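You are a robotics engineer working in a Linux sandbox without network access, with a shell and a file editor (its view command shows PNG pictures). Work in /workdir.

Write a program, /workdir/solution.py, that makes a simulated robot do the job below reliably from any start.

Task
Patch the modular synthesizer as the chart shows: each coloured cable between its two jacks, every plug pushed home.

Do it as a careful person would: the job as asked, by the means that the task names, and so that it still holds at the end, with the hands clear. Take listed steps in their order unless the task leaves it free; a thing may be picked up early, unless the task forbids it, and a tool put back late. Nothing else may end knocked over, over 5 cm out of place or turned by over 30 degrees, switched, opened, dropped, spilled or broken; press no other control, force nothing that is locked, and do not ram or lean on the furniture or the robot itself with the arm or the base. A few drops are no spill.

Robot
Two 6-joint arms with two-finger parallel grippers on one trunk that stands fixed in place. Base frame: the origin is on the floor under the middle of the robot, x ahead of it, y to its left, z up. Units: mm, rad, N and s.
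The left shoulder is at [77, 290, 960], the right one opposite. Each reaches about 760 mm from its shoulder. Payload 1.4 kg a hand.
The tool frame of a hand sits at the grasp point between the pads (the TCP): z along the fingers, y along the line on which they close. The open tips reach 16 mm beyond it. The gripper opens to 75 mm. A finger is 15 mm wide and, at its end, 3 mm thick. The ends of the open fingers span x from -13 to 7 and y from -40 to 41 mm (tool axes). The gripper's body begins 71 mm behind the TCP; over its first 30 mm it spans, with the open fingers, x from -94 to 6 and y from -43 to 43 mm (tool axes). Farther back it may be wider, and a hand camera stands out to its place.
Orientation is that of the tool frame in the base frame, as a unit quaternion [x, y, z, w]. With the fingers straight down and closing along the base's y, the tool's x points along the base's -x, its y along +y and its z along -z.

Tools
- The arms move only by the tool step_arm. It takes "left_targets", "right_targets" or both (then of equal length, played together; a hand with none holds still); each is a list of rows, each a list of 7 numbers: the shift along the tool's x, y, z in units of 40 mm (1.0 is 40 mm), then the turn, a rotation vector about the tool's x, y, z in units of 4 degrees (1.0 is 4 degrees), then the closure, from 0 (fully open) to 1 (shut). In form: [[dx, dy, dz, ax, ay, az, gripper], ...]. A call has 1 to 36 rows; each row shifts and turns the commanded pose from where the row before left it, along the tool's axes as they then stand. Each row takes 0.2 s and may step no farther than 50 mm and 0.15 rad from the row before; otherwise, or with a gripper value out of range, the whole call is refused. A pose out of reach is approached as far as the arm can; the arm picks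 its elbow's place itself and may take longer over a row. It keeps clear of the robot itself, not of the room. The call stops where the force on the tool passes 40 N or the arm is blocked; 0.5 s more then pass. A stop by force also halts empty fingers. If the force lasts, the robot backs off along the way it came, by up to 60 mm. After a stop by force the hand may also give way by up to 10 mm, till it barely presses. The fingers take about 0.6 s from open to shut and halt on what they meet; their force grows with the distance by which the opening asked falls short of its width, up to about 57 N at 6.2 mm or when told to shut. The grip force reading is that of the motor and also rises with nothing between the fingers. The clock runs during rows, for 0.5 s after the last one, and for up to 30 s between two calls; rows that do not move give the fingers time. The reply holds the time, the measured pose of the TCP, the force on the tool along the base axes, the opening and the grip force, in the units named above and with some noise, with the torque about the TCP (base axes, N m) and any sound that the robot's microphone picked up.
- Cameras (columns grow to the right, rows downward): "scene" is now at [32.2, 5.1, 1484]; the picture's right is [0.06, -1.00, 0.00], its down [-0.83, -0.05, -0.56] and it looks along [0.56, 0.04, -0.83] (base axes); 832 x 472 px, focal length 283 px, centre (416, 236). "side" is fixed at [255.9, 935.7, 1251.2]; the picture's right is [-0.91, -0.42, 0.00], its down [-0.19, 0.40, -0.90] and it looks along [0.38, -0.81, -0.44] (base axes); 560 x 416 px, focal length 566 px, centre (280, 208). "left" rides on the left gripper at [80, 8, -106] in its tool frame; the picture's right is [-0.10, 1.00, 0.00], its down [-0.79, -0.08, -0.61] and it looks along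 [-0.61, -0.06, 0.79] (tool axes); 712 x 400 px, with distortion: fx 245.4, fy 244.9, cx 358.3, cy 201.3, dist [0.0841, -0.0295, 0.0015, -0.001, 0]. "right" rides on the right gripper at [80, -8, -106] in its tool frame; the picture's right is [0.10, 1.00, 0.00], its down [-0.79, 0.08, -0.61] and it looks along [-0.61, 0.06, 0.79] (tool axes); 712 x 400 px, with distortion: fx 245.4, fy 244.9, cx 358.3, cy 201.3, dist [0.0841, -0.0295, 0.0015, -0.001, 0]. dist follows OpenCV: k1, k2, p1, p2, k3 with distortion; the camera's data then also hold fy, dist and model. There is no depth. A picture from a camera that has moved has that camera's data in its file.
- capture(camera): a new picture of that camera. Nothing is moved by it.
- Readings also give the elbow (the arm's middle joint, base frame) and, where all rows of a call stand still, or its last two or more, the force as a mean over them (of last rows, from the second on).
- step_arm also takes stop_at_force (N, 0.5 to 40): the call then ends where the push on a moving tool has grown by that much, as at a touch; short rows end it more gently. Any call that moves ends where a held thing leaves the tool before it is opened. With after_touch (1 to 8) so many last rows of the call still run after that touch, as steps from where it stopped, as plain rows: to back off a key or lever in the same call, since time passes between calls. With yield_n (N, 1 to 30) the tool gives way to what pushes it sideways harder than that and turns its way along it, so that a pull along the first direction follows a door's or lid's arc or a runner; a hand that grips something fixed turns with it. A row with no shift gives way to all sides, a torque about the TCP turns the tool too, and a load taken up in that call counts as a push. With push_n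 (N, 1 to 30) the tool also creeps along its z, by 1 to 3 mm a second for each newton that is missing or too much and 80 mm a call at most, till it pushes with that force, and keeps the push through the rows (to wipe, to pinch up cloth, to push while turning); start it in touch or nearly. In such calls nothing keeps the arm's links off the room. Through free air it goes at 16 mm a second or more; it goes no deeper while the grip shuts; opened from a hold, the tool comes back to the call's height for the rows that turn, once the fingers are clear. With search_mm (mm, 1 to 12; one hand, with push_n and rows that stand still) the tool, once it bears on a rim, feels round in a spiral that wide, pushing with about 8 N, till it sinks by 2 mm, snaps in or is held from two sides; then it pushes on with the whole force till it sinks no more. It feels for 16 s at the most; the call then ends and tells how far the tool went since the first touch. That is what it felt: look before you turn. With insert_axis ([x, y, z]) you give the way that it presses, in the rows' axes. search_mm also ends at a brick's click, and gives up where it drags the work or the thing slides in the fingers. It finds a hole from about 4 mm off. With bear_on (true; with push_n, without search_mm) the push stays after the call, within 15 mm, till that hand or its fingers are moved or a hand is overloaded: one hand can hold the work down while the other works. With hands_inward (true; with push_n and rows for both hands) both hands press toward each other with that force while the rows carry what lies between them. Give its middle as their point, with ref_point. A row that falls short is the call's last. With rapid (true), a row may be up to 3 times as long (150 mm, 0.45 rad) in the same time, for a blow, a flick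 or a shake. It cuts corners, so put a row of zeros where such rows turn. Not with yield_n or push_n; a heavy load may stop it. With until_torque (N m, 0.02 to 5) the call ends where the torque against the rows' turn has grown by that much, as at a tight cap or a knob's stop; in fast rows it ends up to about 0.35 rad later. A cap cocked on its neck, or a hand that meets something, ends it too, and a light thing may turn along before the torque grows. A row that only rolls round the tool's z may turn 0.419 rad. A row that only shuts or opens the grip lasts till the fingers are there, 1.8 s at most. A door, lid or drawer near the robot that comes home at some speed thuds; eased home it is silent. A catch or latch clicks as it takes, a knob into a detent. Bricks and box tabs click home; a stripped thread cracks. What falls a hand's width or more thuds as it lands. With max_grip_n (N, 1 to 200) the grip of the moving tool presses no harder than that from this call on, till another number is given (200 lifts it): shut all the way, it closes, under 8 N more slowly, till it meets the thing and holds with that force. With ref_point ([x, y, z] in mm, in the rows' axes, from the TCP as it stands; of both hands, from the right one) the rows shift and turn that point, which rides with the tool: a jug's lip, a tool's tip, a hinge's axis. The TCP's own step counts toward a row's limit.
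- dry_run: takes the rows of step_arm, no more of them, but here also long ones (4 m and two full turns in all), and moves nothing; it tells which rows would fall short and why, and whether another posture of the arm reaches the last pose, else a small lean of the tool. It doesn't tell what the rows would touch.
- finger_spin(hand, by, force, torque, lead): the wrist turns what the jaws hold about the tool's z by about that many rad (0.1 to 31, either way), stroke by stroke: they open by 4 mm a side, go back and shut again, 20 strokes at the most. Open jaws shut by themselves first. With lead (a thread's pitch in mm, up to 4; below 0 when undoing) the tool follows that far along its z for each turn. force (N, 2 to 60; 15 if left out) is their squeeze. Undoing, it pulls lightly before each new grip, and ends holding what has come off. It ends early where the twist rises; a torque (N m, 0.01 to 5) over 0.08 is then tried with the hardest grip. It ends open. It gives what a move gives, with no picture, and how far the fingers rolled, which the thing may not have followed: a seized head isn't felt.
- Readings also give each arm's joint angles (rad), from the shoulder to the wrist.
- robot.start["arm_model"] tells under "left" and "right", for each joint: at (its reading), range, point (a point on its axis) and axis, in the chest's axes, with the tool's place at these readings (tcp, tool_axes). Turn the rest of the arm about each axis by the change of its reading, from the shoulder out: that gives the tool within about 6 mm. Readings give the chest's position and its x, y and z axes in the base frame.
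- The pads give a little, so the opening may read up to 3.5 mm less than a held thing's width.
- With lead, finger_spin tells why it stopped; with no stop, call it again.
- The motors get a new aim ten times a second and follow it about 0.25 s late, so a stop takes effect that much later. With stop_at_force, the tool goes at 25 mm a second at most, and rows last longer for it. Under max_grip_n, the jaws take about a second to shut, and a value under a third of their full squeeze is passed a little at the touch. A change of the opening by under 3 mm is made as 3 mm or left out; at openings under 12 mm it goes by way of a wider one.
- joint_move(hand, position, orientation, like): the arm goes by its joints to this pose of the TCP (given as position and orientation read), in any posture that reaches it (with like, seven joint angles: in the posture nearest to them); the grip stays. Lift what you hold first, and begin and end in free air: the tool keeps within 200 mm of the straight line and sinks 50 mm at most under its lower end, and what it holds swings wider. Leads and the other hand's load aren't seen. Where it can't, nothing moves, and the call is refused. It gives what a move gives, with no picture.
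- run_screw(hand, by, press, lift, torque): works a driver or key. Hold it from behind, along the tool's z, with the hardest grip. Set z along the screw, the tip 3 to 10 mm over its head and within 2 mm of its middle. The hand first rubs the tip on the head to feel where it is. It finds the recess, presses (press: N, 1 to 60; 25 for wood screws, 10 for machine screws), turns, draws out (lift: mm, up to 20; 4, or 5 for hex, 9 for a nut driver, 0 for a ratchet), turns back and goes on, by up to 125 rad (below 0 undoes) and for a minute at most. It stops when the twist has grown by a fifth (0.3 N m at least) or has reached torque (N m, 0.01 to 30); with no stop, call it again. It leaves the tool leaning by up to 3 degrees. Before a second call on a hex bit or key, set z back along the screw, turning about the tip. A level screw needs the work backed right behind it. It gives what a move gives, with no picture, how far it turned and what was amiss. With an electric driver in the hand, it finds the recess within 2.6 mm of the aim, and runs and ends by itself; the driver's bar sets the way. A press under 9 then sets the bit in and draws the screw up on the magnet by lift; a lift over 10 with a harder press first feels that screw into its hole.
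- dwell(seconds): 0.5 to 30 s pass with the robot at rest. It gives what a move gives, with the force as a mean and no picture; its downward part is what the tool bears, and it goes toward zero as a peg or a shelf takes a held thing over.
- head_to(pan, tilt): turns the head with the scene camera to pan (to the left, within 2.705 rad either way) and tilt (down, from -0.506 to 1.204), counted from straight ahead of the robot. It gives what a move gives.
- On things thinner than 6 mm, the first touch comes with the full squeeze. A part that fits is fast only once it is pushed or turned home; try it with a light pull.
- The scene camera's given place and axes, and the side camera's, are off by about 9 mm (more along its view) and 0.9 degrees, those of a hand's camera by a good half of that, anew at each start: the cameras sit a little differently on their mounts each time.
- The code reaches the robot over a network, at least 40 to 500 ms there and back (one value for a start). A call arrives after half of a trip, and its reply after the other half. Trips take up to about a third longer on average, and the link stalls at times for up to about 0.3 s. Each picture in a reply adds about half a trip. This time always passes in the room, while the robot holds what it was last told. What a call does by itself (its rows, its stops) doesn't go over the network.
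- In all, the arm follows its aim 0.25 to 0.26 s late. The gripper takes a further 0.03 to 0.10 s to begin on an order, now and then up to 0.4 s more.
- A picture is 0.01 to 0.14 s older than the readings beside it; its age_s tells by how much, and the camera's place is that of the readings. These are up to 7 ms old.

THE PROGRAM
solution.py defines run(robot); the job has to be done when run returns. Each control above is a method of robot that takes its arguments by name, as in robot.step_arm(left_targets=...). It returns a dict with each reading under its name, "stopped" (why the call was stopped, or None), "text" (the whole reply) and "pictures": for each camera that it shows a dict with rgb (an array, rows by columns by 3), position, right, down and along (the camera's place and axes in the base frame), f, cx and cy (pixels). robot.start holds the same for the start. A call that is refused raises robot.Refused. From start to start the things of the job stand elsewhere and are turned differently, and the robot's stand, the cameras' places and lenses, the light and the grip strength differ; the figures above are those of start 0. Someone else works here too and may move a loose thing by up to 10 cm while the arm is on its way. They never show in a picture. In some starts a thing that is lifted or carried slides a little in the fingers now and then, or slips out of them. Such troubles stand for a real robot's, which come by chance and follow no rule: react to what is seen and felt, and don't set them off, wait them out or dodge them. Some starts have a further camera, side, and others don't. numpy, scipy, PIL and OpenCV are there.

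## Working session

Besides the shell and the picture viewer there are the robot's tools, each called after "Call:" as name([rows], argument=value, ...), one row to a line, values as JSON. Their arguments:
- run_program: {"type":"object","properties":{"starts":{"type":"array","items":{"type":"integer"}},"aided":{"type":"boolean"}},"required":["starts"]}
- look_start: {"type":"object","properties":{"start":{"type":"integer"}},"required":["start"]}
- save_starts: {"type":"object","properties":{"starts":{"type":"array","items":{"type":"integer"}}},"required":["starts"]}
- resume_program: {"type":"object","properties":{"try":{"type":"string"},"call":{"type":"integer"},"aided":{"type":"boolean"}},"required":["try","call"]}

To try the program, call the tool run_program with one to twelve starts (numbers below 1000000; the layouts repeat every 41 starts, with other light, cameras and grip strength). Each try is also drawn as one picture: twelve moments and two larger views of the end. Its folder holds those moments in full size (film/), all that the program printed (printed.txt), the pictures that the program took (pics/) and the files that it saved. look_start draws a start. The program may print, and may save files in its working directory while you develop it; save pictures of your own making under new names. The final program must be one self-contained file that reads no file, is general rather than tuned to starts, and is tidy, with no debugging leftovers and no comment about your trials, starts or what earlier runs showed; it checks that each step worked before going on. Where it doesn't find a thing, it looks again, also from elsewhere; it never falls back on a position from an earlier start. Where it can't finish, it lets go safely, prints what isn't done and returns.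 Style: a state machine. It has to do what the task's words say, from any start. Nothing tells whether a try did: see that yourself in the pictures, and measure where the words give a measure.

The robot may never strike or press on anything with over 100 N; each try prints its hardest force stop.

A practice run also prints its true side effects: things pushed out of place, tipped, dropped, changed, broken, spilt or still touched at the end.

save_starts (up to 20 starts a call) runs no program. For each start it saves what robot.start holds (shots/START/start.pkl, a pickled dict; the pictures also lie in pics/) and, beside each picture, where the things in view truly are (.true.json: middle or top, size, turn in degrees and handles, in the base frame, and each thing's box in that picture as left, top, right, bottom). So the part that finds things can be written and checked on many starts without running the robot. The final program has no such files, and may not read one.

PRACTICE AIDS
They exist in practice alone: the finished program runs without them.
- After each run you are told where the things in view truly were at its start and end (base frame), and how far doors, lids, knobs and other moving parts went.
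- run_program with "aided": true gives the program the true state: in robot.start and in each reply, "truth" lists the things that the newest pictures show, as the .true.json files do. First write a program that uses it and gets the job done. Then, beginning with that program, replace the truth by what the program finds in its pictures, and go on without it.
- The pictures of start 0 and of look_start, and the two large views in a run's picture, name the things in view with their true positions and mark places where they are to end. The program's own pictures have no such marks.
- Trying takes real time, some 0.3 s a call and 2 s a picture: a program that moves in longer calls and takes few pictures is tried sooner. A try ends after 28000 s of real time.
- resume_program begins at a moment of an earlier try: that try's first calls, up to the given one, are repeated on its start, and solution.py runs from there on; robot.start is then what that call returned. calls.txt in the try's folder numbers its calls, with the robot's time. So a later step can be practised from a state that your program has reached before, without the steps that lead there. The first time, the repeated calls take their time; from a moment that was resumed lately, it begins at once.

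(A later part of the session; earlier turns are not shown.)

View /workdir/tmp/a.png

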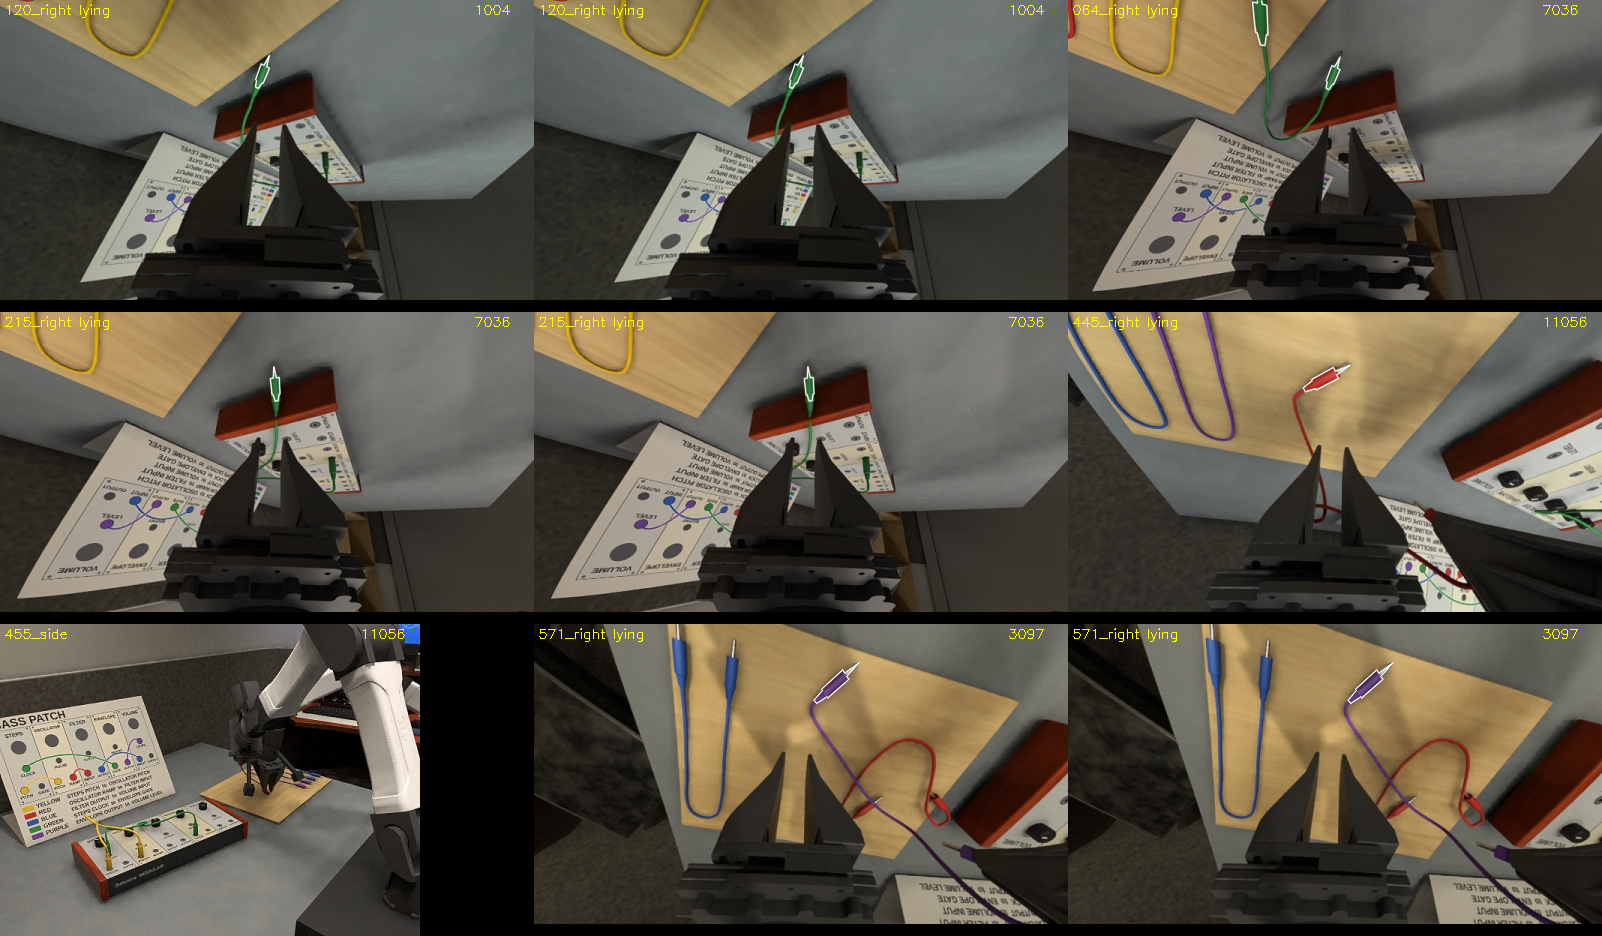

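```bash
cd /workdir && for d in runs/02[456]_start*; do awk -v d=${d:5} '/=====/{st=$(NF-1)" "$NF} /out of reach/{ match($0,/\(row [0-9]+: .{0,38}/); k=st" "substr($0,RSTART+8,34); gsub(/^ /,"",k); c[k]++ } END{for(k in c) print d, c[k], k}' $d/log.txt; done | head -50; grep -h "other arm" runs/028_start3097/log.txt | head -2 | cut -c1-500; W=200 tmp/L 28 3097 490 508 "lying|=====|gap|station|take"
```

```text
024_start37 2 carry green joint 4 at its end (1 is at the sh
024_start37 4 carry yellow joint 4 at its end (1 is at the sh
[484 t766 w663]    # step_arm {} ['left hand out of reach, approached as far as the arm can: row 2 (row 2: the arm would meet the other arm; short by 5.0 mm and 0.035 rad)']
[488 t777 w670]    # step_arm {} ['left hand out of reach, approached as far as the arm can: row 5 (row 5: the arm would meet the other arm; short by 7.0 mm and 0.0 rad)']
[491 t782] lying [395.72 -79.92 754. ] 167.83 0.52 True
[493 t784] lying [372.32 -75.69 754. ] 166.99 1.0 True
[493 t784] lying [ 372.06 -111.74 753.99] 171.1 1.0 True
[493 t784] ===== pick purple
[495 t786] lying [373.71 -74.96 754. ] 167.0 1.0 True
[495 t786] lying [ 373.99 -111.14 754. ] 170.66 1.0 True
[502 t796] gap 2.0 [-1.53 -0.08 -1.54]
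[503 t798] ===== decide purple
[503 t798] ===== present purple
[503 t798] station [438.66 -31.05 849.58] [ 0.22 0.84 -0.5 ]
[504 t800] ===== take purple
[507 t802] take 0.72 [ 5.63 -4.78 12.21] [ 0.55 -0.54 0.01]
```

```bash
cd /workdir && wc -l src/*.py && cat build.sh && cat tmp/chaos.py && ls runs | tail -30
```

```text
  165 src/a_head.py
  235 src/b_panel.py
  322 src/c_arm.py
  115 src/d_plug.py
  697 src/e_job.py
   74 src/z_dev.py
 1608 total
#!/bin/bash
# usage: build.sh [checkpoint [state]]
cd /workdir
cat src/a_head.py src/b_panel.py src/c_arm.py src/d_plug.py src/e_job.py src/z_dev.py > solution.py
echo "RESUME='$( [ -n "$1" ] && realpath $1)';RESUME_STATE='$2'" >> solution.py
[ -f tmp/extra.py ] && cat tmp/extra.py >> solution.py
python3 -c "import ast;ast.parse(open('solution.py').read())"
import random as _r
JOB=[None]; STATE=[None]; FAULTS=[0]; RND=_r.Random(os.urandom(8))
P_DROP=dict(pick=0.05,present=0.07,take=0.03,carry=0.06,aim=0.02,probe=0.004,verify=0.03,lay=0.0)
_ck=checkpoint
def checkpoint(job,state):
    JOB[0]=job; STATE[0]=state; _ck(job,state)
    if FAULTS[0]>=4: return
    if state=='carry' and RND.random()<0.08:
        a=RND.uniform(0,6.28); d=RND.uniform(8,100); t=np.r_[d*np.cos(a),d*np.sin(a),0,0,0,np.radians(RND.uniform(-10,10))]
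        job.known.panel_guess=job.known.panel_guess.nudged(t); log('FAULT panel',t); FAULTS[0]+=1
    if state=='probe' and RND.random()<0.02:
        job.setbacks_with_hold=2; log('FAULT bad hold'); FAULTS[0]+=1; job.probe=lambda: (job.__dict__.pop('probe'), (_ for _ in ()).throw(Setback('fake')))
    if state=='take' and RND.random()<0.03:
        job.setbacks_with_hold=2; log('FAULT bad R hold'); FAULTS[0]+=1; job.take=lambda: (job.__dict__.pop('take'), (_ for _ in ()).throw(Setback('fake')))
_play2=Rig.play
def play2(self,paths,rest=0,**kw):
    job=JOB[0]; held=[s for s in SIDES if job and job.grips[s]]; n=len(next(iter(paths.values())))
    if held and n>=2 and FAULTS[0]<4 and RND.random()<P_DROP.get(STATE[0],0):
        k=RND.randint(1,n); side=RND.choice(held); FAULTS[0]+=1
        _play2(self,{s:p[:k] for s,p in paths.items()},0,**kw); log('FAULT drop',side,STATE[0],k,n,self.pose(side).p)
        r=self.robot.step_arm(**{side+'_targets':[[0]*6+[0.65]]*4}); r=_play2(self,{side:[]},4); r['stopped']='fake'; return r
    return _play2(self,paths,rest,**kw)
Rig.play=play2
024_start5
025_start1
025_start17
025_start2
025_start23
025_start32
025_start34
025_start37
025_start7
026_start10260
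026_start1359
026_start136
026_start1935
026_start220
026_start303
026_start40971
026_start410
026_start4150
026_start492019
026_start82018
026_start865
027_start10260
028_start1004
028_start11056
028_start2071
028_start220
028_start3097
028_start5026
028_start7036
028_start9046
```

```bash
cd /workdir && sed -n 1,420p src/e_job.py
```

```text
# ---------------------------------------------------------------- the job

TABLE_Z, BOARD_Z = 740.0, 749.0
PARKED = {"left": Pose([250, 450, 1000], hand_axes(30, 0)), "right": Pose([265, -450, 976], hand_axes(0, 0))}
# The hand's outermost points in the tool frame: fingertips, camera, gripper body and wrist.
HULL = np.array([[0, 0, 16], [104, 0, -100], [104, 0, -130], [75, 0, -100], [-94, 50, -64], [-94, -50, -64],
                 [10, 50, -64], [10, -50, -64], [-44, 0, -200]], float)
# At a hand-over the two hands close at right angles; the left one looks from two places on its way to the plug.
QUARTER_TURN = Pose(R=about_z(90))
LOOKOUTS = (Pose([50, -80, -90]), Pose([35, 0, -12]))
WITHDRAWN = Pose([10, 0, -50])
# How far from the body the right hand takes a pin.
PIN_HOLD = 12.3
# The fingers' opening on a pin and on a body.
PIN_GAPS, BODY_GAPS = (0.8, 3.6), (7.0, 10.5)
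# The farthest that a cable's two plugs are taken apart, seen from above.
SPAN = 270.0
# From a lying plug to where its cable's other plug is handed over.
BESIDE = np.array([70.0, 100.0, 95.0])
# A place that suits the right hand.
HANDY_SPOT = np.array([450.0, -120.0, BOARD_Z])
# A plug that seems to stand out farther than this is not home.
PROUD = 3.5
SETBACKS_PER_CABLE, INSPECTIONS = 12, 4


class Setback(Exception):
    """A step did not work; the job goes on from what is then in the hands."""


class Job:
    """The state machine. Each state is a method that returns the name of the next one.

    The right hand picks a plug up by its pin and holds it out; the left hand takes it by its body and plugs it in.
    A cable's second plug is picked up before the first is carried off, so that nothing is dragged."""

    def __init__(self, robot):
        self.robot = robot
        self.rig = Rig(robot)
        self.known = self.rig.known
        self.chart, self.patch = None, {}
        self.plugged, self.abandoned = set(), set()
        self.colour, self.jack, self.loose = None, None, []
        self.panel_lost = False
        self.grips = {"left": None, "right": None}
        self.last_seen = self.depot = np.array([400.0, 0.0, BOARD_Z])
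        self.misses, self.drift = [], np.zeros(2)
        self.setbacks = dict.fromkeys([None, *COLOURS], 0)
        self.setbacks_with_hold = self.inspections = 0

    def work(self, state="survey"):
        while state:
            checkpoint(self, state)  #D
            try:
                state = getattr(self, state)()
            except (Setback, self.robot.Refused) as setback:
                print(f"{self.colour or 'start'}, {state}: {setback}")
                log("SETBACK", state, setback); snap("side", "scene")  #D
                self.setbacks[self.colour] += 1
                self.setbacks_with_hold += 1
                state = "recover" if self.setbacks[self.colour] < SETBACKS_PER_CABLE + 8 else "report"

    # ------------------------------------------------------------ helpers

    def open_jacks(self):
        return [jack for jack in self.patch[self.colour] if jack not in self.plugged]

    def jack_place(self, jack):
        return self.known.panel()(JACKS[jack])

    def standing(self, jack, offset=(0, 0, 0)):
        """The pose of a plug that is home in a jack, or offset from there in the panel's axes."""
        panel = self.known.panel()
        return Pose(panel(JACKS[jack] + offset), hand_axes(heading(panel.R[:, 0]), 0))

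    def hold(self, jack):
        """The left hand's pose on a plug for this jack, in the plug's frame: the farther the jack, the more it leans."""
        for lean in range(25, 60, 3):
            hold = grasp(lean, -17, 8)
            if self.rig.spare("left", self.standing(jack, (5, 0, PIN + 18)) @ hold) > 0.3:
                break
        return hold

    def plug_in(self, side):
        return self.rig.pose(side) @ self.grips[side]

    def headroom(self, pose, floor):
        """How far the hand keeps above a level, and off the robot's platform, the synthesizer and the chart."""
        points = pose(HULL)
        x, _, z = points.T
        panel, chart = self.known.panel().inv()(points), self.chart.inv()(points)
        return min((z - floor).min(), np.maximum(x - 175, z - 895).min(),
                   np.max([*(np.abs(panel[:, :2]) - [95, 195]).T, panel[:, 2] - 50], axis=0).min(),
                   np.max([chart[:, 0] - 150, np.abs(chart[:, 1]) - 260, chart[:, 2] - 40], axis=0).min())

    def can_take(self, side, pose, floor, spare=0.05):
        return self.rig.spare(side, pose) > spare and self.headroom(pose, floor) > 0

    def note_grip(self, side, plug):
        """Notes the pose of the plug that a hand has just taken, in the hand's frame; None if it has let go."""
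        self.grips[side] = plug and centred(plug)
        self.setbacks_with_hold = 0

    def check_grips(self):
        for side, grip in self.grips.items():
            if grip and self.rig.arms[side].gap < 0.5:
                self.note_grip(side, None)
                raise Setback(f"the plug slipped out of the {side} hand")

    def move(self, goals, **options):
        reply = self.rig.move(goals, **options)
        if reply["stopped"]:
            self.rig.play({side: [] for side in goals}, 2)
        self.check_grips()
        if reply["stopped"]:
            raise Setback("a hand was stopped on its way")

    def travel(self, side, goal, floor, rest=2):
        """Moves a hand to a pose, by way of a higher one if it would dip under a level on the way."""
        route = self.rig.route(side, goal)
        if min(self.headroom(route(u), floor) for u in np.linspace(0.2, 0.8, 7)) < 0:
            self.move({side: route(0.5).shifted([0, 0, 50])})
        self.move({side: goal}, rest=rest)

    def lift(self, side, height, **options):
        self.move({side: self.rig.pose(side).shifted(UP * height)}, **options)

    def press(self, side, depth, step, force):
        """Lowers a hand until it meets this force. Returns the reply."""
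        aim = self.rig.arms[side].aim
        reply = self.rig.play({side: [aim.shifted(-UP * d) for d in np.arange(step, depth + step, step)]}, stop_at_force=force)
        self.check_grips()
        return reply

    def scene_view(self, pan, tilt):
        self.robot.head_to(pan=pan, tilt=tilt)
        return View(self.robot.capture(camera="scene")["pictures"]["scene"])

    def panel_view(self):
        """A view from the left hand that shows the panel where it is thought to be."""
        view = self.rig.look("left")
        found = self.known.sight_panel(view)
        log("landmarks", found)  #D
        if not found:
            self.panel_lost = True
            raise Setback("the synthesizer is not seen where it was")
        return self.rig.placed(view)

    # ------------------------------------------------------------ getting to know the scene

    def survey(self):
        """Finds the synthesizer and reads the chart, with the arms out of the way."""
        for side in SIDES:
            self.rig.open(side, 0, 0)
        self.move(PARKED)
        for pan, tilt in ((0.3, 0.8), (0.5, 0.65), (0.0, 0.9), (0.9, 0.85), (-0.5, 0.8)):
            view = self.scene_view(pan, tilt)
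            panel = search_panel(view, Pose([520 * np.cos(pan), 150 + 520 * np.sin(pan), PANEL_Z]), np.arange(-60, 61, 3))
            reading = panel and read_chart(view, panel)
            if reading:
                self.known.place_panel(panel)
                self.chart, self.patch = reading
                return "calibrate"
        print("The synthesizer and its chart were not found.")
        return "report"

    def viewpoints(self, side, count):
        """Hand poses that show the panel from postures as unlike as possible, the best view of it first."""
        random, panel, mount = np.random.default_rng(0), self.known.panel(), self.known.mount(side)
        poses, joints, overview = [], [], []
        for trial in range(6000):
            R = hand_axes(*random.uniform([-100, -15, -50], [100, 85, 50]))
            sight = unit(R @ mount.R @ [random.uniform(-0.5, 0.5), random.uniform(-0.5, -0.15), 1])
            target = panel([-15, random.uniform(-110, 70), 0])
            pose = Pose(target - sight * random.uniform(160, 280 + trial / 20) - R @ mount.p, R)
            if sight[2] < -0.42 and self.can_take(side, pose, 860, 0.12):
                local = (pose @ mount).inv()(panel(LANDMARKS))
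                x, y = local[:, 0] / local[:, 2], local[:, 1] / local[:, 2]
                seen = np.sum((local[:, 2] > 0) & (np.abs(x) < 1.2) & (y > -0.7) & (y < 0.9 * np.abs(x) - 0.2) & (y < 0.3))
                if seen >= 12:
                    poses.append(pose)
                    joints.append(self.known.joints(side, pose) * [1.5, 1.5, 1.5, 1, 1, 0.8])
                    overview.append(seen - 10 * sight[2])
            if len(poses) >= 150:
                break
        if not poses:
            raise Setback(f"the {side} hand cannot get a view of the panel")
        joints, chosen = np.array(joints), [int(np.argmax(overview))]
        while len(chosen) < min(count, len(poses)):
            chosen.append(int(np.argmax(np.linalg.norm(joints[:, None] - joints[chosen], axis=2).min(axis=1))))
        for i in range(1, len(chosen)):
            chosen[i:] = sorted(chosen[i:], key=lambda j: norm(joints[j] - joints[chosen[i - 1]]))
        return [poses[i] for i in chosen]

    def calibrate(self):
        """Learns how each hand and its camera truly lie, from views of the panel."""
        first = self.known.panel()
        for side, count in (("left", 9), ("right", 7)):
            casts = []
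            for pose in self.viewpoints(side, count):
                self.travel(side, pose, 840, rest=1)
                view = self.rig.look(side)
                if self.known.sight_panel(view):
                    casts.append(self.rig.placed(view).cast(self.known.panel()(GREY_SPOTS)))
            log(side, len(casts), np.median(casts, axis=0))  #D
            self.travel(side, PARKED[side] if side == "left" else Pose([350, -100, 950], hand_axes(0, 0)), 840, 0)
            if len(casts) < count - 3:
                raise Setback(f"the {side} hand's camera did not make out the panel")
            self.rig.arms[side].cast *= np.median(casts, axis=0) / np.median(casts, axis=0).min()
        self.known.revise()
        self.chart = self.chart.shifted(self.known.panel().p - first.p)
        log(self.known.panel().p, heading(self.known.panel().R[:, 0]))  #D
        return "decide"

    def decide(self):
        """Chooses the next step from what is plugged in and what is in the hands."""
        if any(self.grips.values()) and (self.colour in self.abandoned or self.setbacks_with_hold > 2):
            return "set_down"
        if self.colour is None or self.colour in self.abandoned or not self.open_jacks():
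            waiting = [colour for colour, jacks in self.patch.items()
                       if colour not in self.abandoned and not self.plugged.issuperset(jacks)]
            if not waiting:
                return "inspect"
            self.colour, self.loose = waiting[0], []
        if self.grips["right"] and not self.grips["left"]:
            return "present"
        if sum(grip is not None for grip in self.grips.values()) == len(self.open_jacks()):
            return "carry"
        if self.loose:
            return "pick"
        return "lay" if self.grips["left"] else "find"

    # ------------------------------------------------------------ picking up

    def look_down(self, spot, height):
        """A view of a spot from above, with the right hand's camera about `height` over it; None if out of reach."""
        mount = self.known.mount("right")
        swivel = heading(spot - self.rig.arms["right"].kinematics.points[0])
        for share, lean in ((0, -10), (0, 0), (0.5, 0), (0.5, 15), (1, 0), (1, 15), (1, 30), (1, 45)):
            R = hand_axes(share * swivel, lean)
            sight = R @ mount.R @ [0, -0.5, 1]
            pose = Pose(spot + sight * height / sight[2] - R @ mount.p, R)
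            if self.can_take("right", pose, 790):
                self.travel("right", pose, 800, rest=1)
                return self.rig.look("right")
        return None

    def plugs_near(self, spot, reach, height):
        """Looks down on a spot. Returns the loose plugs of the present cable that the right hand can pick up there."""
        view = self.look_down(spot, height)
        if view is None:
            return []
        taken = [self.standing(jack) for jack in self.patch[self.colour] if jack in self.plugged]
        taken += [self.plug_in("left")] if self.grips["left"] else []
        plugs = []
        for plug, score in lying_plugs(view, self.colour, BOARD_Z + 5, spot, reach):
            log("   lying", plug.p, heading(plug.R[:, 2]), score, on_wood(view, plug))  #D
            if not on_wood(view, plug):
                plug = Pose(view.on_level(view.project(plug.p), TABLE_Z + 5), plug.R)
            apart = [norm(view.project(plug([0, 0, -12])) - view.project(other([0, 0, -12]))) for other in taken]
            off_synthesizer = np.any(np.abs(self.known.panel().inv()(plug.p)[:2]) > [90, 190])
            if score > 0.7 and min(apart, default=99) > 25 and off_synthesizer and (self.pin_grasp(plug) or self.shift_plan(plug)):
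                plugs.append(plug)
        note("lying", view, plugs=plugs)  #D
        return plugs[:2]

    def can_reach_down(self, pose):
        return all(self.can_take("right", pose.shifted(UP * lift), TABLE_Z - 8) for lift in (0, 25))

    def pin_grasp(self, plug, along=PIN_HOLD, tilts=(25, 20, 30, 15, 35, 10)):
        """The right hand's pose on the pin of a lying plug; None if there is none."""
        return next(filter(self.can_reach_down, (plug @ grasp(90 + tilt, along, 11.5) for tilt in tilts)), None)

    def shift_plan(self, plug):
        """For a plug whose pin cannot be taken where it lies: a hold on its body, and a motion to a better place."""
        middle = plug @ Pose([0, 0, -12])
        holds = list(filter(self.can_reach_down, (middle @ Pose(R=about_x(flip)) @ grasp(90 + tilt, 0, 11.5)
                                                  for tilt in (0, -15, 15, -30, 30) for flip in (0, 180))))
        way, swing = unit((HANDY_SPOT - middle.p) * [1, 1, 0]), wrap(195 - heading(plug.R[:, 2]))
        for share in (0.4, 0.6, 0.8, 1.0):
            motion = Pose(middle.p + 100 * share * way, about_z(share * swing)) @ Pose(-middle.p)
            for hold in holds if self.pin_grasp(motion @ plug, tilts=[25]) else []:
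                if self.can_reach_down(motion @ hold):
                    return hold, motion
        return None

    def close_on(self, goal):
        """Lowers the open right hand until it touches, and shuts it. Returns the opening."""
        self.move({"right": goal.shifted(UP * 16)}, rest=1)
        self.rig.settle("right", goal.shifted(UP * 10), 1.2)
        self.press("right", 27, 3, 6)
        self.rig.play({"right": [self.rig.arms["right"].aim.shifted(UP * 1.2)]})
        self.rig.open("right", 0, 4)
        log("gap", self.rig.arms["right"].gap, goal.R.T @ (self.rig.pose("right").p - goal.p))  #D
        return self.rig.arms["right"].gap

    def find(self):
        """Looks for the present cable's plugs: where plugs were last seen, then all over the table."""
        self.rig.open("right", 18, 0)
        spots = [self.last_seen + [0, -40, 0], self.depot]
        if len(self.open_jacks()) == 2:
            spots += [np.array([x, y, BOARD_Z]) for y in (-300, -100, 100) for x in (350, 550)]
        for spot in spots:
            self.loose = sorted(self.plugs_near(spot, 250, 250), key=lambda plug: -plug.p[1])[:len(self.open_jacks())]
            if self.loose:
                return "pick"
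        if len(self.open_jacks()) == 1:
            return "unplug"
        self.setbacks[self.colour] += 4
        raise Setback("no plug is in sight and in reach")

    def pick(self):
        """The right hand takes a lying plug by its pin."""
        rig = self.rig
        expected = self.loose.pop(0)
        rig.open("right", 18, 0)
        for _ in range(3):
            plugs = self.plugs_near(expected.p, 150, 170) or self.plugs_near(expected.p + [80, 0, 0], 200, 220)
            if not plugs:
                raise Setback("the plug is no longer where it was")
            plug, *others = sorted(plugs, key=lambda plug: norm(plug.p - expected.p))
            if norm(plug.p - expected.p) < 45:
                break
            expected = plug
        compare(self.colour, plug)  #D
        self.last_seen = plug.p
        if len(self.open_jacks()) == 2 and not self.grips["left"]:
            self.loose = others or self.loose
            if not self.setbacks[self.colour]:
                self.depot = plug.p
        self.loose.insert(0, plug)
        if not self.pin_grasp(plug):
            return "shift"
        for along in PIN_HOLD + np.array([0, 3.5, 6.5]):
            gap = self.close_on(self.pin_grasp(plug, along) or self.pin_grasp(plug).shifted(plug.R[:, 2] * (along - PIN_HOLD)))
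            if PIN_GAPS[0] < gap < PIN_GAPS[1]:
                self.note_grip("right", rig.pose("right").inv() @ self.loose.pop(0))
                self.move({"right": rig.pose("right").shifted([10, 0, 70])})
                return "decide"
            rig.open("right", 18, 2)
            if gap <= PIN_GAPS[0]:
                break
        raise Setback("the fingers did not get the pin")

    def shift(self):
        """The right hand moves a lying plug by its body to where its pin can be taken."""
        rig = self.rig
        hold, motion = self.shift_plan(self.loose[0])
        self.setbacks[self.colour] += 1
        rig.open("right", 24, 0)
        if not BODY_GAPS[0] < self.close_on(hold) < BODY_GAPS[1]:
            rig.open("right", 24, 2)
            raise Setback("the fingers did not get the plug's body")
        hold = rig.pose("right")
        self.lift("right", 16)
        self.move({"right": (motion @ hold).shifted(UP * 14)}, pace=20, rest=1)
        self.press("right", 33, 3, 6)
        rig.open("right", 22, 2)
        self.lift("right", 50)
        self.loose[0] = motion @ self.loose[0]
        return "pick" if self.setbacks[self.colour] < SETBACKS_PER_CABLE else "recover"

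    # ------------------------------------------------------------ handing over

    def station(self, wanted, places):
        """The right hand's pose at the place nearest to the wanted one where the left hand can take its plug."""
        held, hold = self.grips["right"], self.hold(self.open_jacks()[1 if self.grips["left"] else 0])
        for place in sorted(places, key=lambda place: norm(place - wanted)):
            for yaw, lean in ((75, 60), (75, 75), (60, 45), (75, 45), (90, 75), (90, 60), (60, 60)):
                R = hand_axes(yaw, lean)
                pose = Pose(place - R @ held.p, R)
                poses = [("right", pose), ("right", pose @ WITHDRAWN)]
                poses += [("left", pose @ held @ QUARTER_TURN @ shift @ hold) for shift in (Pose(), *LOOKOUTS)]
                if all(self.can_take(side, each, 800, 0.25) for side, each in poses):
                    return pose
        raise Setback("there is no place where both hands can meet")

    def station_by_panel(self):
        """A station within the cable's reach of its first jack, clear of the left hand at work there."""
        jack = self.jack_place([*(self.plugged & set(self.patch[self.colour])), *self.open_jacks()][0])
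        places = level_grid(jack, (300, 300), 20, 920).reshape(-1, 3)
        places = places[(np.linalg.norm((places - jack)[:, :2], axis=1) < SPAN) & (places[:, 1] < jack[1] - 120)]
        return self.station(jack + [-20, -170, 130], places)

    def present(self):
        """The right hand holds its plug out, and the left hand comes to look at it."""
        if len(self.open_jacks()) == 2:
            wanted = self.loose[0].p + BESIDE if self.loose else self.plug_in("right").p
            pose = self.station(wanted, level_grid(wanted, (130, 130), 20, max(wanted[2], 849)).reshape(-1, 3))
        else:
            pose = self.station_by_panel()
        log("station", pose.p, pose.R[:, 2])  #D
        self.rig.open("left", 40, 0)
        lookout = pose @ self.grips["right"] @ QUARTER_TURN @ LOOKOUTS[0] @ self.hold(self.open_jacks()[0])
        self.move({"right": pose, "left": lookout}, rest=2)
        return "take"

    def take(self):
        """The left hand measures the plug from two sides and takes it by its body."""
        rig, hold = self.rig, self.hold(self.open_jacks()[0])
        views, guess = [rig.look("left")], self.plug_in("right") @ QUARTER_TURN
        plug, score = fit_plug(views, self.colour, guess, [2, 4, 4, 8, 2])
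        note("take", views[0], plug=plug, guess=guess)  #D
        self.move({"left": plug @ LOOKOUTS[1] @ hold}, rest=2)
        views.append(rig.look("left"))
        plug, score = fit_plug(views, self.colour, plug, [4, 2, 3, 4, 2])
        note("take", views[1], plug=plug, guess=guess); log("take", score, (guess.inv() @ plug).p, np.degrees(turn_vector((guess.inv() @ plug).R))); compare(self.colour, plug)  #D
        if score < 0.5:
            raise Setback("the plug is not seen in the right hand")
        held = rig.pose("right").inv() @ plug
        rig.open("left", 22, 0)
        self.move({"left": plug @ hold}, pace=10, rest=1)
        rig.settle("left", plug @ hold, 1.2)
        carried = rig.pose("left").inv() @ rig.pose("right") @ held
        rig.open("left", 0, 4)
        log("gaps", rig.arms["left"].gap, rig.arms["right"].gap)  #D
        if not BODY_GAPS[0] < rig.arms["left"].gap < BODY_GAPS[1]:
            rig.open("left", 30, 2)
            self.move({"left": plug @ LOOKOUTS[1] @ hold}, pace=20)
            raise Setback("the left hand did not get the plug")
```

```bash
cd /workdir && sed -n 420,700p src/e_job.py
```

```text
            raise Setback("the left hand did not get the plug")
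        self.note_grip("left", carried)
        self.note_grip("right", None)
        rig.open("right", 18, 2)
        self.move({"right": rig.pose("right") @ WITHDRAWN})
        return "decide"

    # ------------------------------------------------------------ plugging in

    def over(self, height, offset=(0, 0)):
        """The left hand's pose with the pin's tip at this height over the jack."""
        return self.standing(self.open_jacks()[0], (*offset, PIN + height)) @ self.grips["left"].inv()

    def tip(self, known=None):
        """Where the pin's tip is from the jack, in the panel's axes."""
        known = known or self.known
        plug = known.panel().inv() @ known.hand("left", self.rig.arms["left"].joints) @ self.grips["left"]
        return plug([0, 0, PIN]) - JACKS[self.open_jacks()[0]]

    def carry(self):
        """Brings the plug high over its jack, with the cable's other end following, and checks the panel's place."""
        rig, goals = self.rig, {"left": self.over(130)}
        if self.grips["right"]:
            goals["right"] = self.station_by_panel()
            if rig.pose("right").p[2] < 880:
                self.move({"left": rig.pose("left").shifted([0, 30, 80]), "right": rig.pose("right").shifted(UP * 80)})
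        elif norm(rig.pose("right").p - rig.pose("left").p) < 150:
            goals["right"] = rig.pose("right").shifted([0, -60, 0])
        self.move(goals)
        self.move({"left": self.over(70, (-15, 0))}, pace=25, rest=1)
        self.panel_view()
        self.misses = []
        return "aim"

    def aim(self):
        """Measures the panel and the plug's front end in one picture, from over a bare spot beside the jack."""
        rig, jack = self.rig, JACKS[self.open_jacks()[0]]
        crowd = sum(np.sign(JACKS[other][1] - jack[1]) for other in self.plugged if norm(JACKS[other] - jack) < 40)
        aside = np.array([0.0, -6.0 if crowd > 0 else 6.0])
        self.drift = aside / 6
        if rig.spare("left", self.over(18, aside)) < 0.05:
            raise Setback("the jack is out of reach with this hold")
        self.move({"left": self.over(18, aside)}, pace=25, stop_at_force=22)
        rig.play({"left": []}, 1)
        view, guess = self.panel_view(), self.plug_in("left")
        plug, score = fit_plug([view], self.colour, guess, [0.1, 2, 4, 0.1, 0.1], whole=False)
        note("aim", view, plug=plug, guess=guess); log("aim", score, (guess.inv() @ plug).p); compare(self.colour, plug)  #D
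        if score > 0.3:
            self.grips["left"] = rig.pose("left").inv() @ plug
        rig.settle("left", self.over(15, aside), 2.0, 2)
        return "touch"

    def look_in_touch(self):
        """A view while the pin bears on the panel, and the calibration as it is under that load."""
        view, loaded = self.rig.look("left"), copy.copy(self.known)
        found = loaded.sight_panel(view)
        log("   found", found, "moved", self.tip(loaded) - self.tip())  #D
        return view.at(loaded.camera("left", view.joints)), loaded

    def touch(self):
        """Sets the pin's tip on the panel. That tells how far it is along the camera's line of sight to it."""
        for force in (6, 8):
            self.press("left", 40, 2.5, force)
            if self.tip()[2] < 4:
                break
        view, loaded = self.look_in_touch()
        hand = loaded.hand("left", view.joints)
        tip = (hand @ self.grips["left"])([0, 0, PIN])
        spot = view.on_level(view.project(tip), PANEL_Z)
        note("touch", view, guess=hand @ self.grips["left"], points=[spot])  #D
        if norm(spot - tip) > 12:
            raise Setback("the pin did not come down on the panel")
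        self.grips["left"] = self.grips["left"].shifted(hand.R.T @ (spot - tip))
        log("TOUCH", spot - tip, self.tip(loaded)); compare(self.colour, hand @ self.grips["left"])  #D
        return "probe"

    def likeliest_offset(self):
        """Where to put the tip next, from the jack, seeing that it did not go in at the earlier places."""
        grid = level_grid((0, 0), (8.25, 8.25), 0.5, 0)[..., :2]
        belief = (1 + np.sum((grid / [1.8, 1.1]) ** 2, axis=2)) ** -2
        for miss in self.misses:
            belief *= 1 - 0.9 * np.exp(-(np.sum((grid - miss) ** 2, axis=2) / 1.8) ** 2)
        return grid.reshape(-1, 2)[np.argmax(cv2.GaussianBlur(belief, (0, 0), 1.6))]

    def probe(self):
        """Tries the pin at the likeliest place with a light push."""
        offset = self.likeliest_offset() - self.drift
        self.lift("left", 6 - self.tip()[2], pace=10)
        self.move({"left": self.over(5, offset)}, pace=10)
        self.rig.settle("left", self.over(3.5, offset), 0.9, 5)
        before = self.tip()
        self.press("left", 28, 2, 7)
        log("aimed", offset, "at", before, "pressed", self.tip())  #D
        if -2.5 <= self.tip()[2] < -0.7:
            self.press("left", 20, 1.5, 10)
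            log("again", self.tip())  #D
        if self.tip()[2] < -2.5:
            return "seat"
        view, loaded = self.look_in_touch()
        self.misses.append(self.tip(loaded)[:2])
        self.drift += 0.5 * (np.clip(self.misses[-1] - before[:2], -2, 2) - self.drift)
        note("miss", view, guess=loaded.hand("left", view.joints) @ self.grips["left"]); log("MISS", self.tip(loaded)); compare(self.colour, loaded.hand("left", view.joints) @ self.grips["left"])  #D
        if len(self.misses) > 15:
            raise Setback("the pin does not find the jack")
        if len(self.misses) % 6:
            return "probe"
        self.lift("left", 12, pace=10)
        return "aim"

    def seat(self):
        """Pushes the plug until it snaps home or goes no deeper, and lets go of it."""
        snapped = False
        for force in (17, 25):
            snapped |= "snap" in self.press("left", 30, 1.5, force)["text"]
            log("seat", self.tip(), snapped); compare(self.colour, self.plug_in("left"))  #D
            if snapped and self.tip()[2] < 0.5 - PIN:
                break
        if not snapped and self.tip()[2] > 3 - PIN:
            raise Setback("the plug does not go home")
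        self.jack = self.open_jacks()[0]
        self.plugged.add(self.jack)
        self.note_grip("left", None)
        self.rig.open("left", 18, 2)
        self.move({"left": self.rig.pose("left").shifted(self.known.panel().R @ [-25, 0, 70])}, pace=20, rest=1)
        return "verify"

    def protrusion(self, view, colour, jack):
        """How far a plug stands out of a jack; None if none is seen there."""
        plug, score = fit_plug([view], colour, self.standing(jack, (0, 0, 3)), [0.1, 1, 4, 3, 0.1])
        note("seated", view, plug=plug); log("   standing", jack, score, plug.p[2] - PANEL_Z)  #D
        return plug.p[2] - PANEL_Z if score > 0.55 else None

    def verify(self):
        """Looks whether the plug stands home in its jack."""
        height = self.protrusion(self.panel_view(), self.colour, self.jack)
        if height is not None and height > PROUD:
            self.grip_standing(self.jack, height)
            self.setbacks[self.colour] += 1
            return "seat" if self.setbacks[self.colour] < SETBACKS_PER_CABLE else "recover"
        self.lift("left", 60)
        return "decide"

    def grip_standing(self, jack, height):
        """The left hand takes hold of a plug that stands in a jack."""
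        rig, hold = self.rig, self.hold(jack)
        rig.open("left", 20, 0)
        self.move({"left": self.standing(jack, (-10, 0, height + 35)) @ hold}, pace=25, rest=1)
        self.panel_view()
        plug = self.standing(jack, (0, 0, height))
        self.move({"left": plug @ hold}, pace=10, rest=1)
        rig.settle("left", plug @ hold, 1.2)
        rig.open("left", 0, 4)
        self.plugged.discard(jack)
        if not BODY_GAPS[0] < rig.arms["left"].gap < BODY_GAPS[1]:
            rig.open("left", 18, 2)
            raise Setback("there is no plug to take hold of")
        self.note_grip("left", rig.pose("left").inv() @ plug)
        self.patch[self.colour].sort(key=lambda other: other != jack)

    # ------------------------------------------------------------ making good

    def recover(self):
        """Lifts the hands clear after a setback; gives a cable up after too many."""
        rig = self.rig
        goals = {side: rig.pose(side).shifted(UP * np.clip(930 - rig.pose(side).p[2], 0, 70)) for side in SIDES}
        self.move(goals, pace=20, rest=2)
        if self.colour is None:
            self.known.reset()
            return "survey" if self.setbacks[None] < 3 else "finish"
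        if self.setbacks[self.colour] >= SETBACKS_PER_CABLE:
            self.abandoned.add(self.colour)
        elif self.panel_lost:
            return "relocate"
        if not any(self.grips.values()):
            self.move({"left": PARKED["left"]})
        return "decide"

    def relocate(self):
        """Looks for the synthesizer anew: with the left hand's camera from two heights, and with the head's."""
        for rise in (0, 70):
            self.lift("left", rise, rest=1)
            view, before = self.rig.look("left"), self.known.panel()
            for source in ("memory", "hand", "head"):
                trial = copy.copy(self.known)
                trial.state, trial.covariance = trial.state.copy(), trial.covariance.copy()
                if source != "memory":
                    wide = view if source == "hand" else self.scene_view(np.radians(heading(before.p)), 0.8)
                    panel = search_panel(wide, before, np.arange(-45, 46, 3))
                    if not panel:
                        continue
                    trial.place_panel(panel)
                if trial.sight_panel(view):
                    self.known = self.rig.known = trial
                    self.panel_lost = False
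                    return "decide"
        raise Setback("the synthesizer is not found")

    def unplug(self):
        """Pulls a cable's one plug out again, to get at its other end."""
        jack, = self.plugged & set(self.patch[self.colour])
        self.move({"right": PARKED["right"]})
        self.travel("left", self.standing(jack, (-25, 0, 120)) @ self.hold(jack), 860, rest=1)
        self.panel_view()
        self.grip_standing(jack, 0.0)
        self.lift("left", 40, pace=8)
        return "decide"

    def lay(self):
        """The left hand lifts its cable until it hangs, and lays the free plug down where the right hand can pick it up."""
        rig, R = self.rig, hand_axes(-45, 60)
        self.setbacks[self.colour] += 1
        self.move({"right": PARKED["right"]})
        here = rig.pose("left").p
        self.move({"left": Pose([min(here[0], 480), here[1], 1140], R)}, pace=30)
        snap("side")  #D
        self.move({"left": Pose([*self.depot[:2], 1140], R)}, pace=20, rest=5)
        snap("side")  #D
        self.move({"left": Pose(self.depot + BESIDE + [20, 40, 30], R)}, pace=15, rest=2)
        snap("side")  #D
        self.loose = self.plugs_near(self.depot, 250, 200)[:1]
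        if not self.loose:
            raise Setback("the cable's free plug did not come to lie in reach")
        return "pick"

    def set_down(self):
        """Sets a held plug down on the table, to be taken afresh or left: at the depot if its other end is loose."""
        side, panel = "left" if self.grips["left"] else "right", self.known.panel()
        spot = panel([-140, panel.inv()(self.rig.pose(side).p)[1], 0])
        if len(self.open_jacks()) == 2 and not all(self.grips.values()):
            spot = self.depot + [20, 30, 0]
        R = hand_axes(heading(spot - self.rig.arms[side].kinematics.points[0]), 10)
        self.move({side: Pose([*spot[:2], 910], R)}, pace=25)
        self.move({side: Pose([*spot[:2], 810], R)}, pace=25, rest=1)
        self.press(side, 70, 4, 8)
        self.note_grip(side, None)
        self.rig.open(side, 30)
        self.lift(side, 130)
        self.move({side: PARKED[side]})
        self.loose = []
        return "decide"

    # ------------------------------------------------------------ finishing

    def inspect(self):
        """Looks at every plug once more, from three places."""
        self.inspections += 1
        self.move({"right": PARKED["right"]})
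        heights = {(colour, jack): [] for colour, jacks in self.patch.items() for jack in jacks if jack in self.plugged}
        for y in (-100, 0, 100):
            self.travel("left", self.standing("FILTER CUTOFF", (-110, y, 110)) @ grasp(25, -17, 8), 860, rest=1)
            view = self.panel_view()
            for (colour, jack), seen in heights.items():
                height = self.protrusion(view, colour, jack) if abs(JACKS[jack][1] - y) < 140 else None
                seen += [] if height is None else [height]
        for (colour, jack), seen in heights.items():
            if min(seen, default=99) > PROUD:
                print(f"{colour}: the plug in {jack} does not seem to be home")
                if self.inspections < INSPECTIONS:
                    self.colour, self.jack, self.loose = colour, jack, []
                    self.grip_standing(jack, min(seen, default=0.0))
                    return "seat"
                self.plugged.discard(jack)
        return "finish"

    def finish(self):
        self.move({side: self.rig.pose(side).shifted(UP * 50) for side in SIDES})
        self.move(PARKED)
        snap("side", "scene")  #D
        return "report"

    def report(self):
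        for side in SIDES:
            self.rig.open(side, 30)
        missing = [f"{colour} in {jack}" for colour, jacks in self.patch.items() for jack in jacks if jack not in self.plugged]
        print("The patch is complete." if self.patch and not missing else "Not done: " + (", ".join(missing) or "all of it"))
        return None
```

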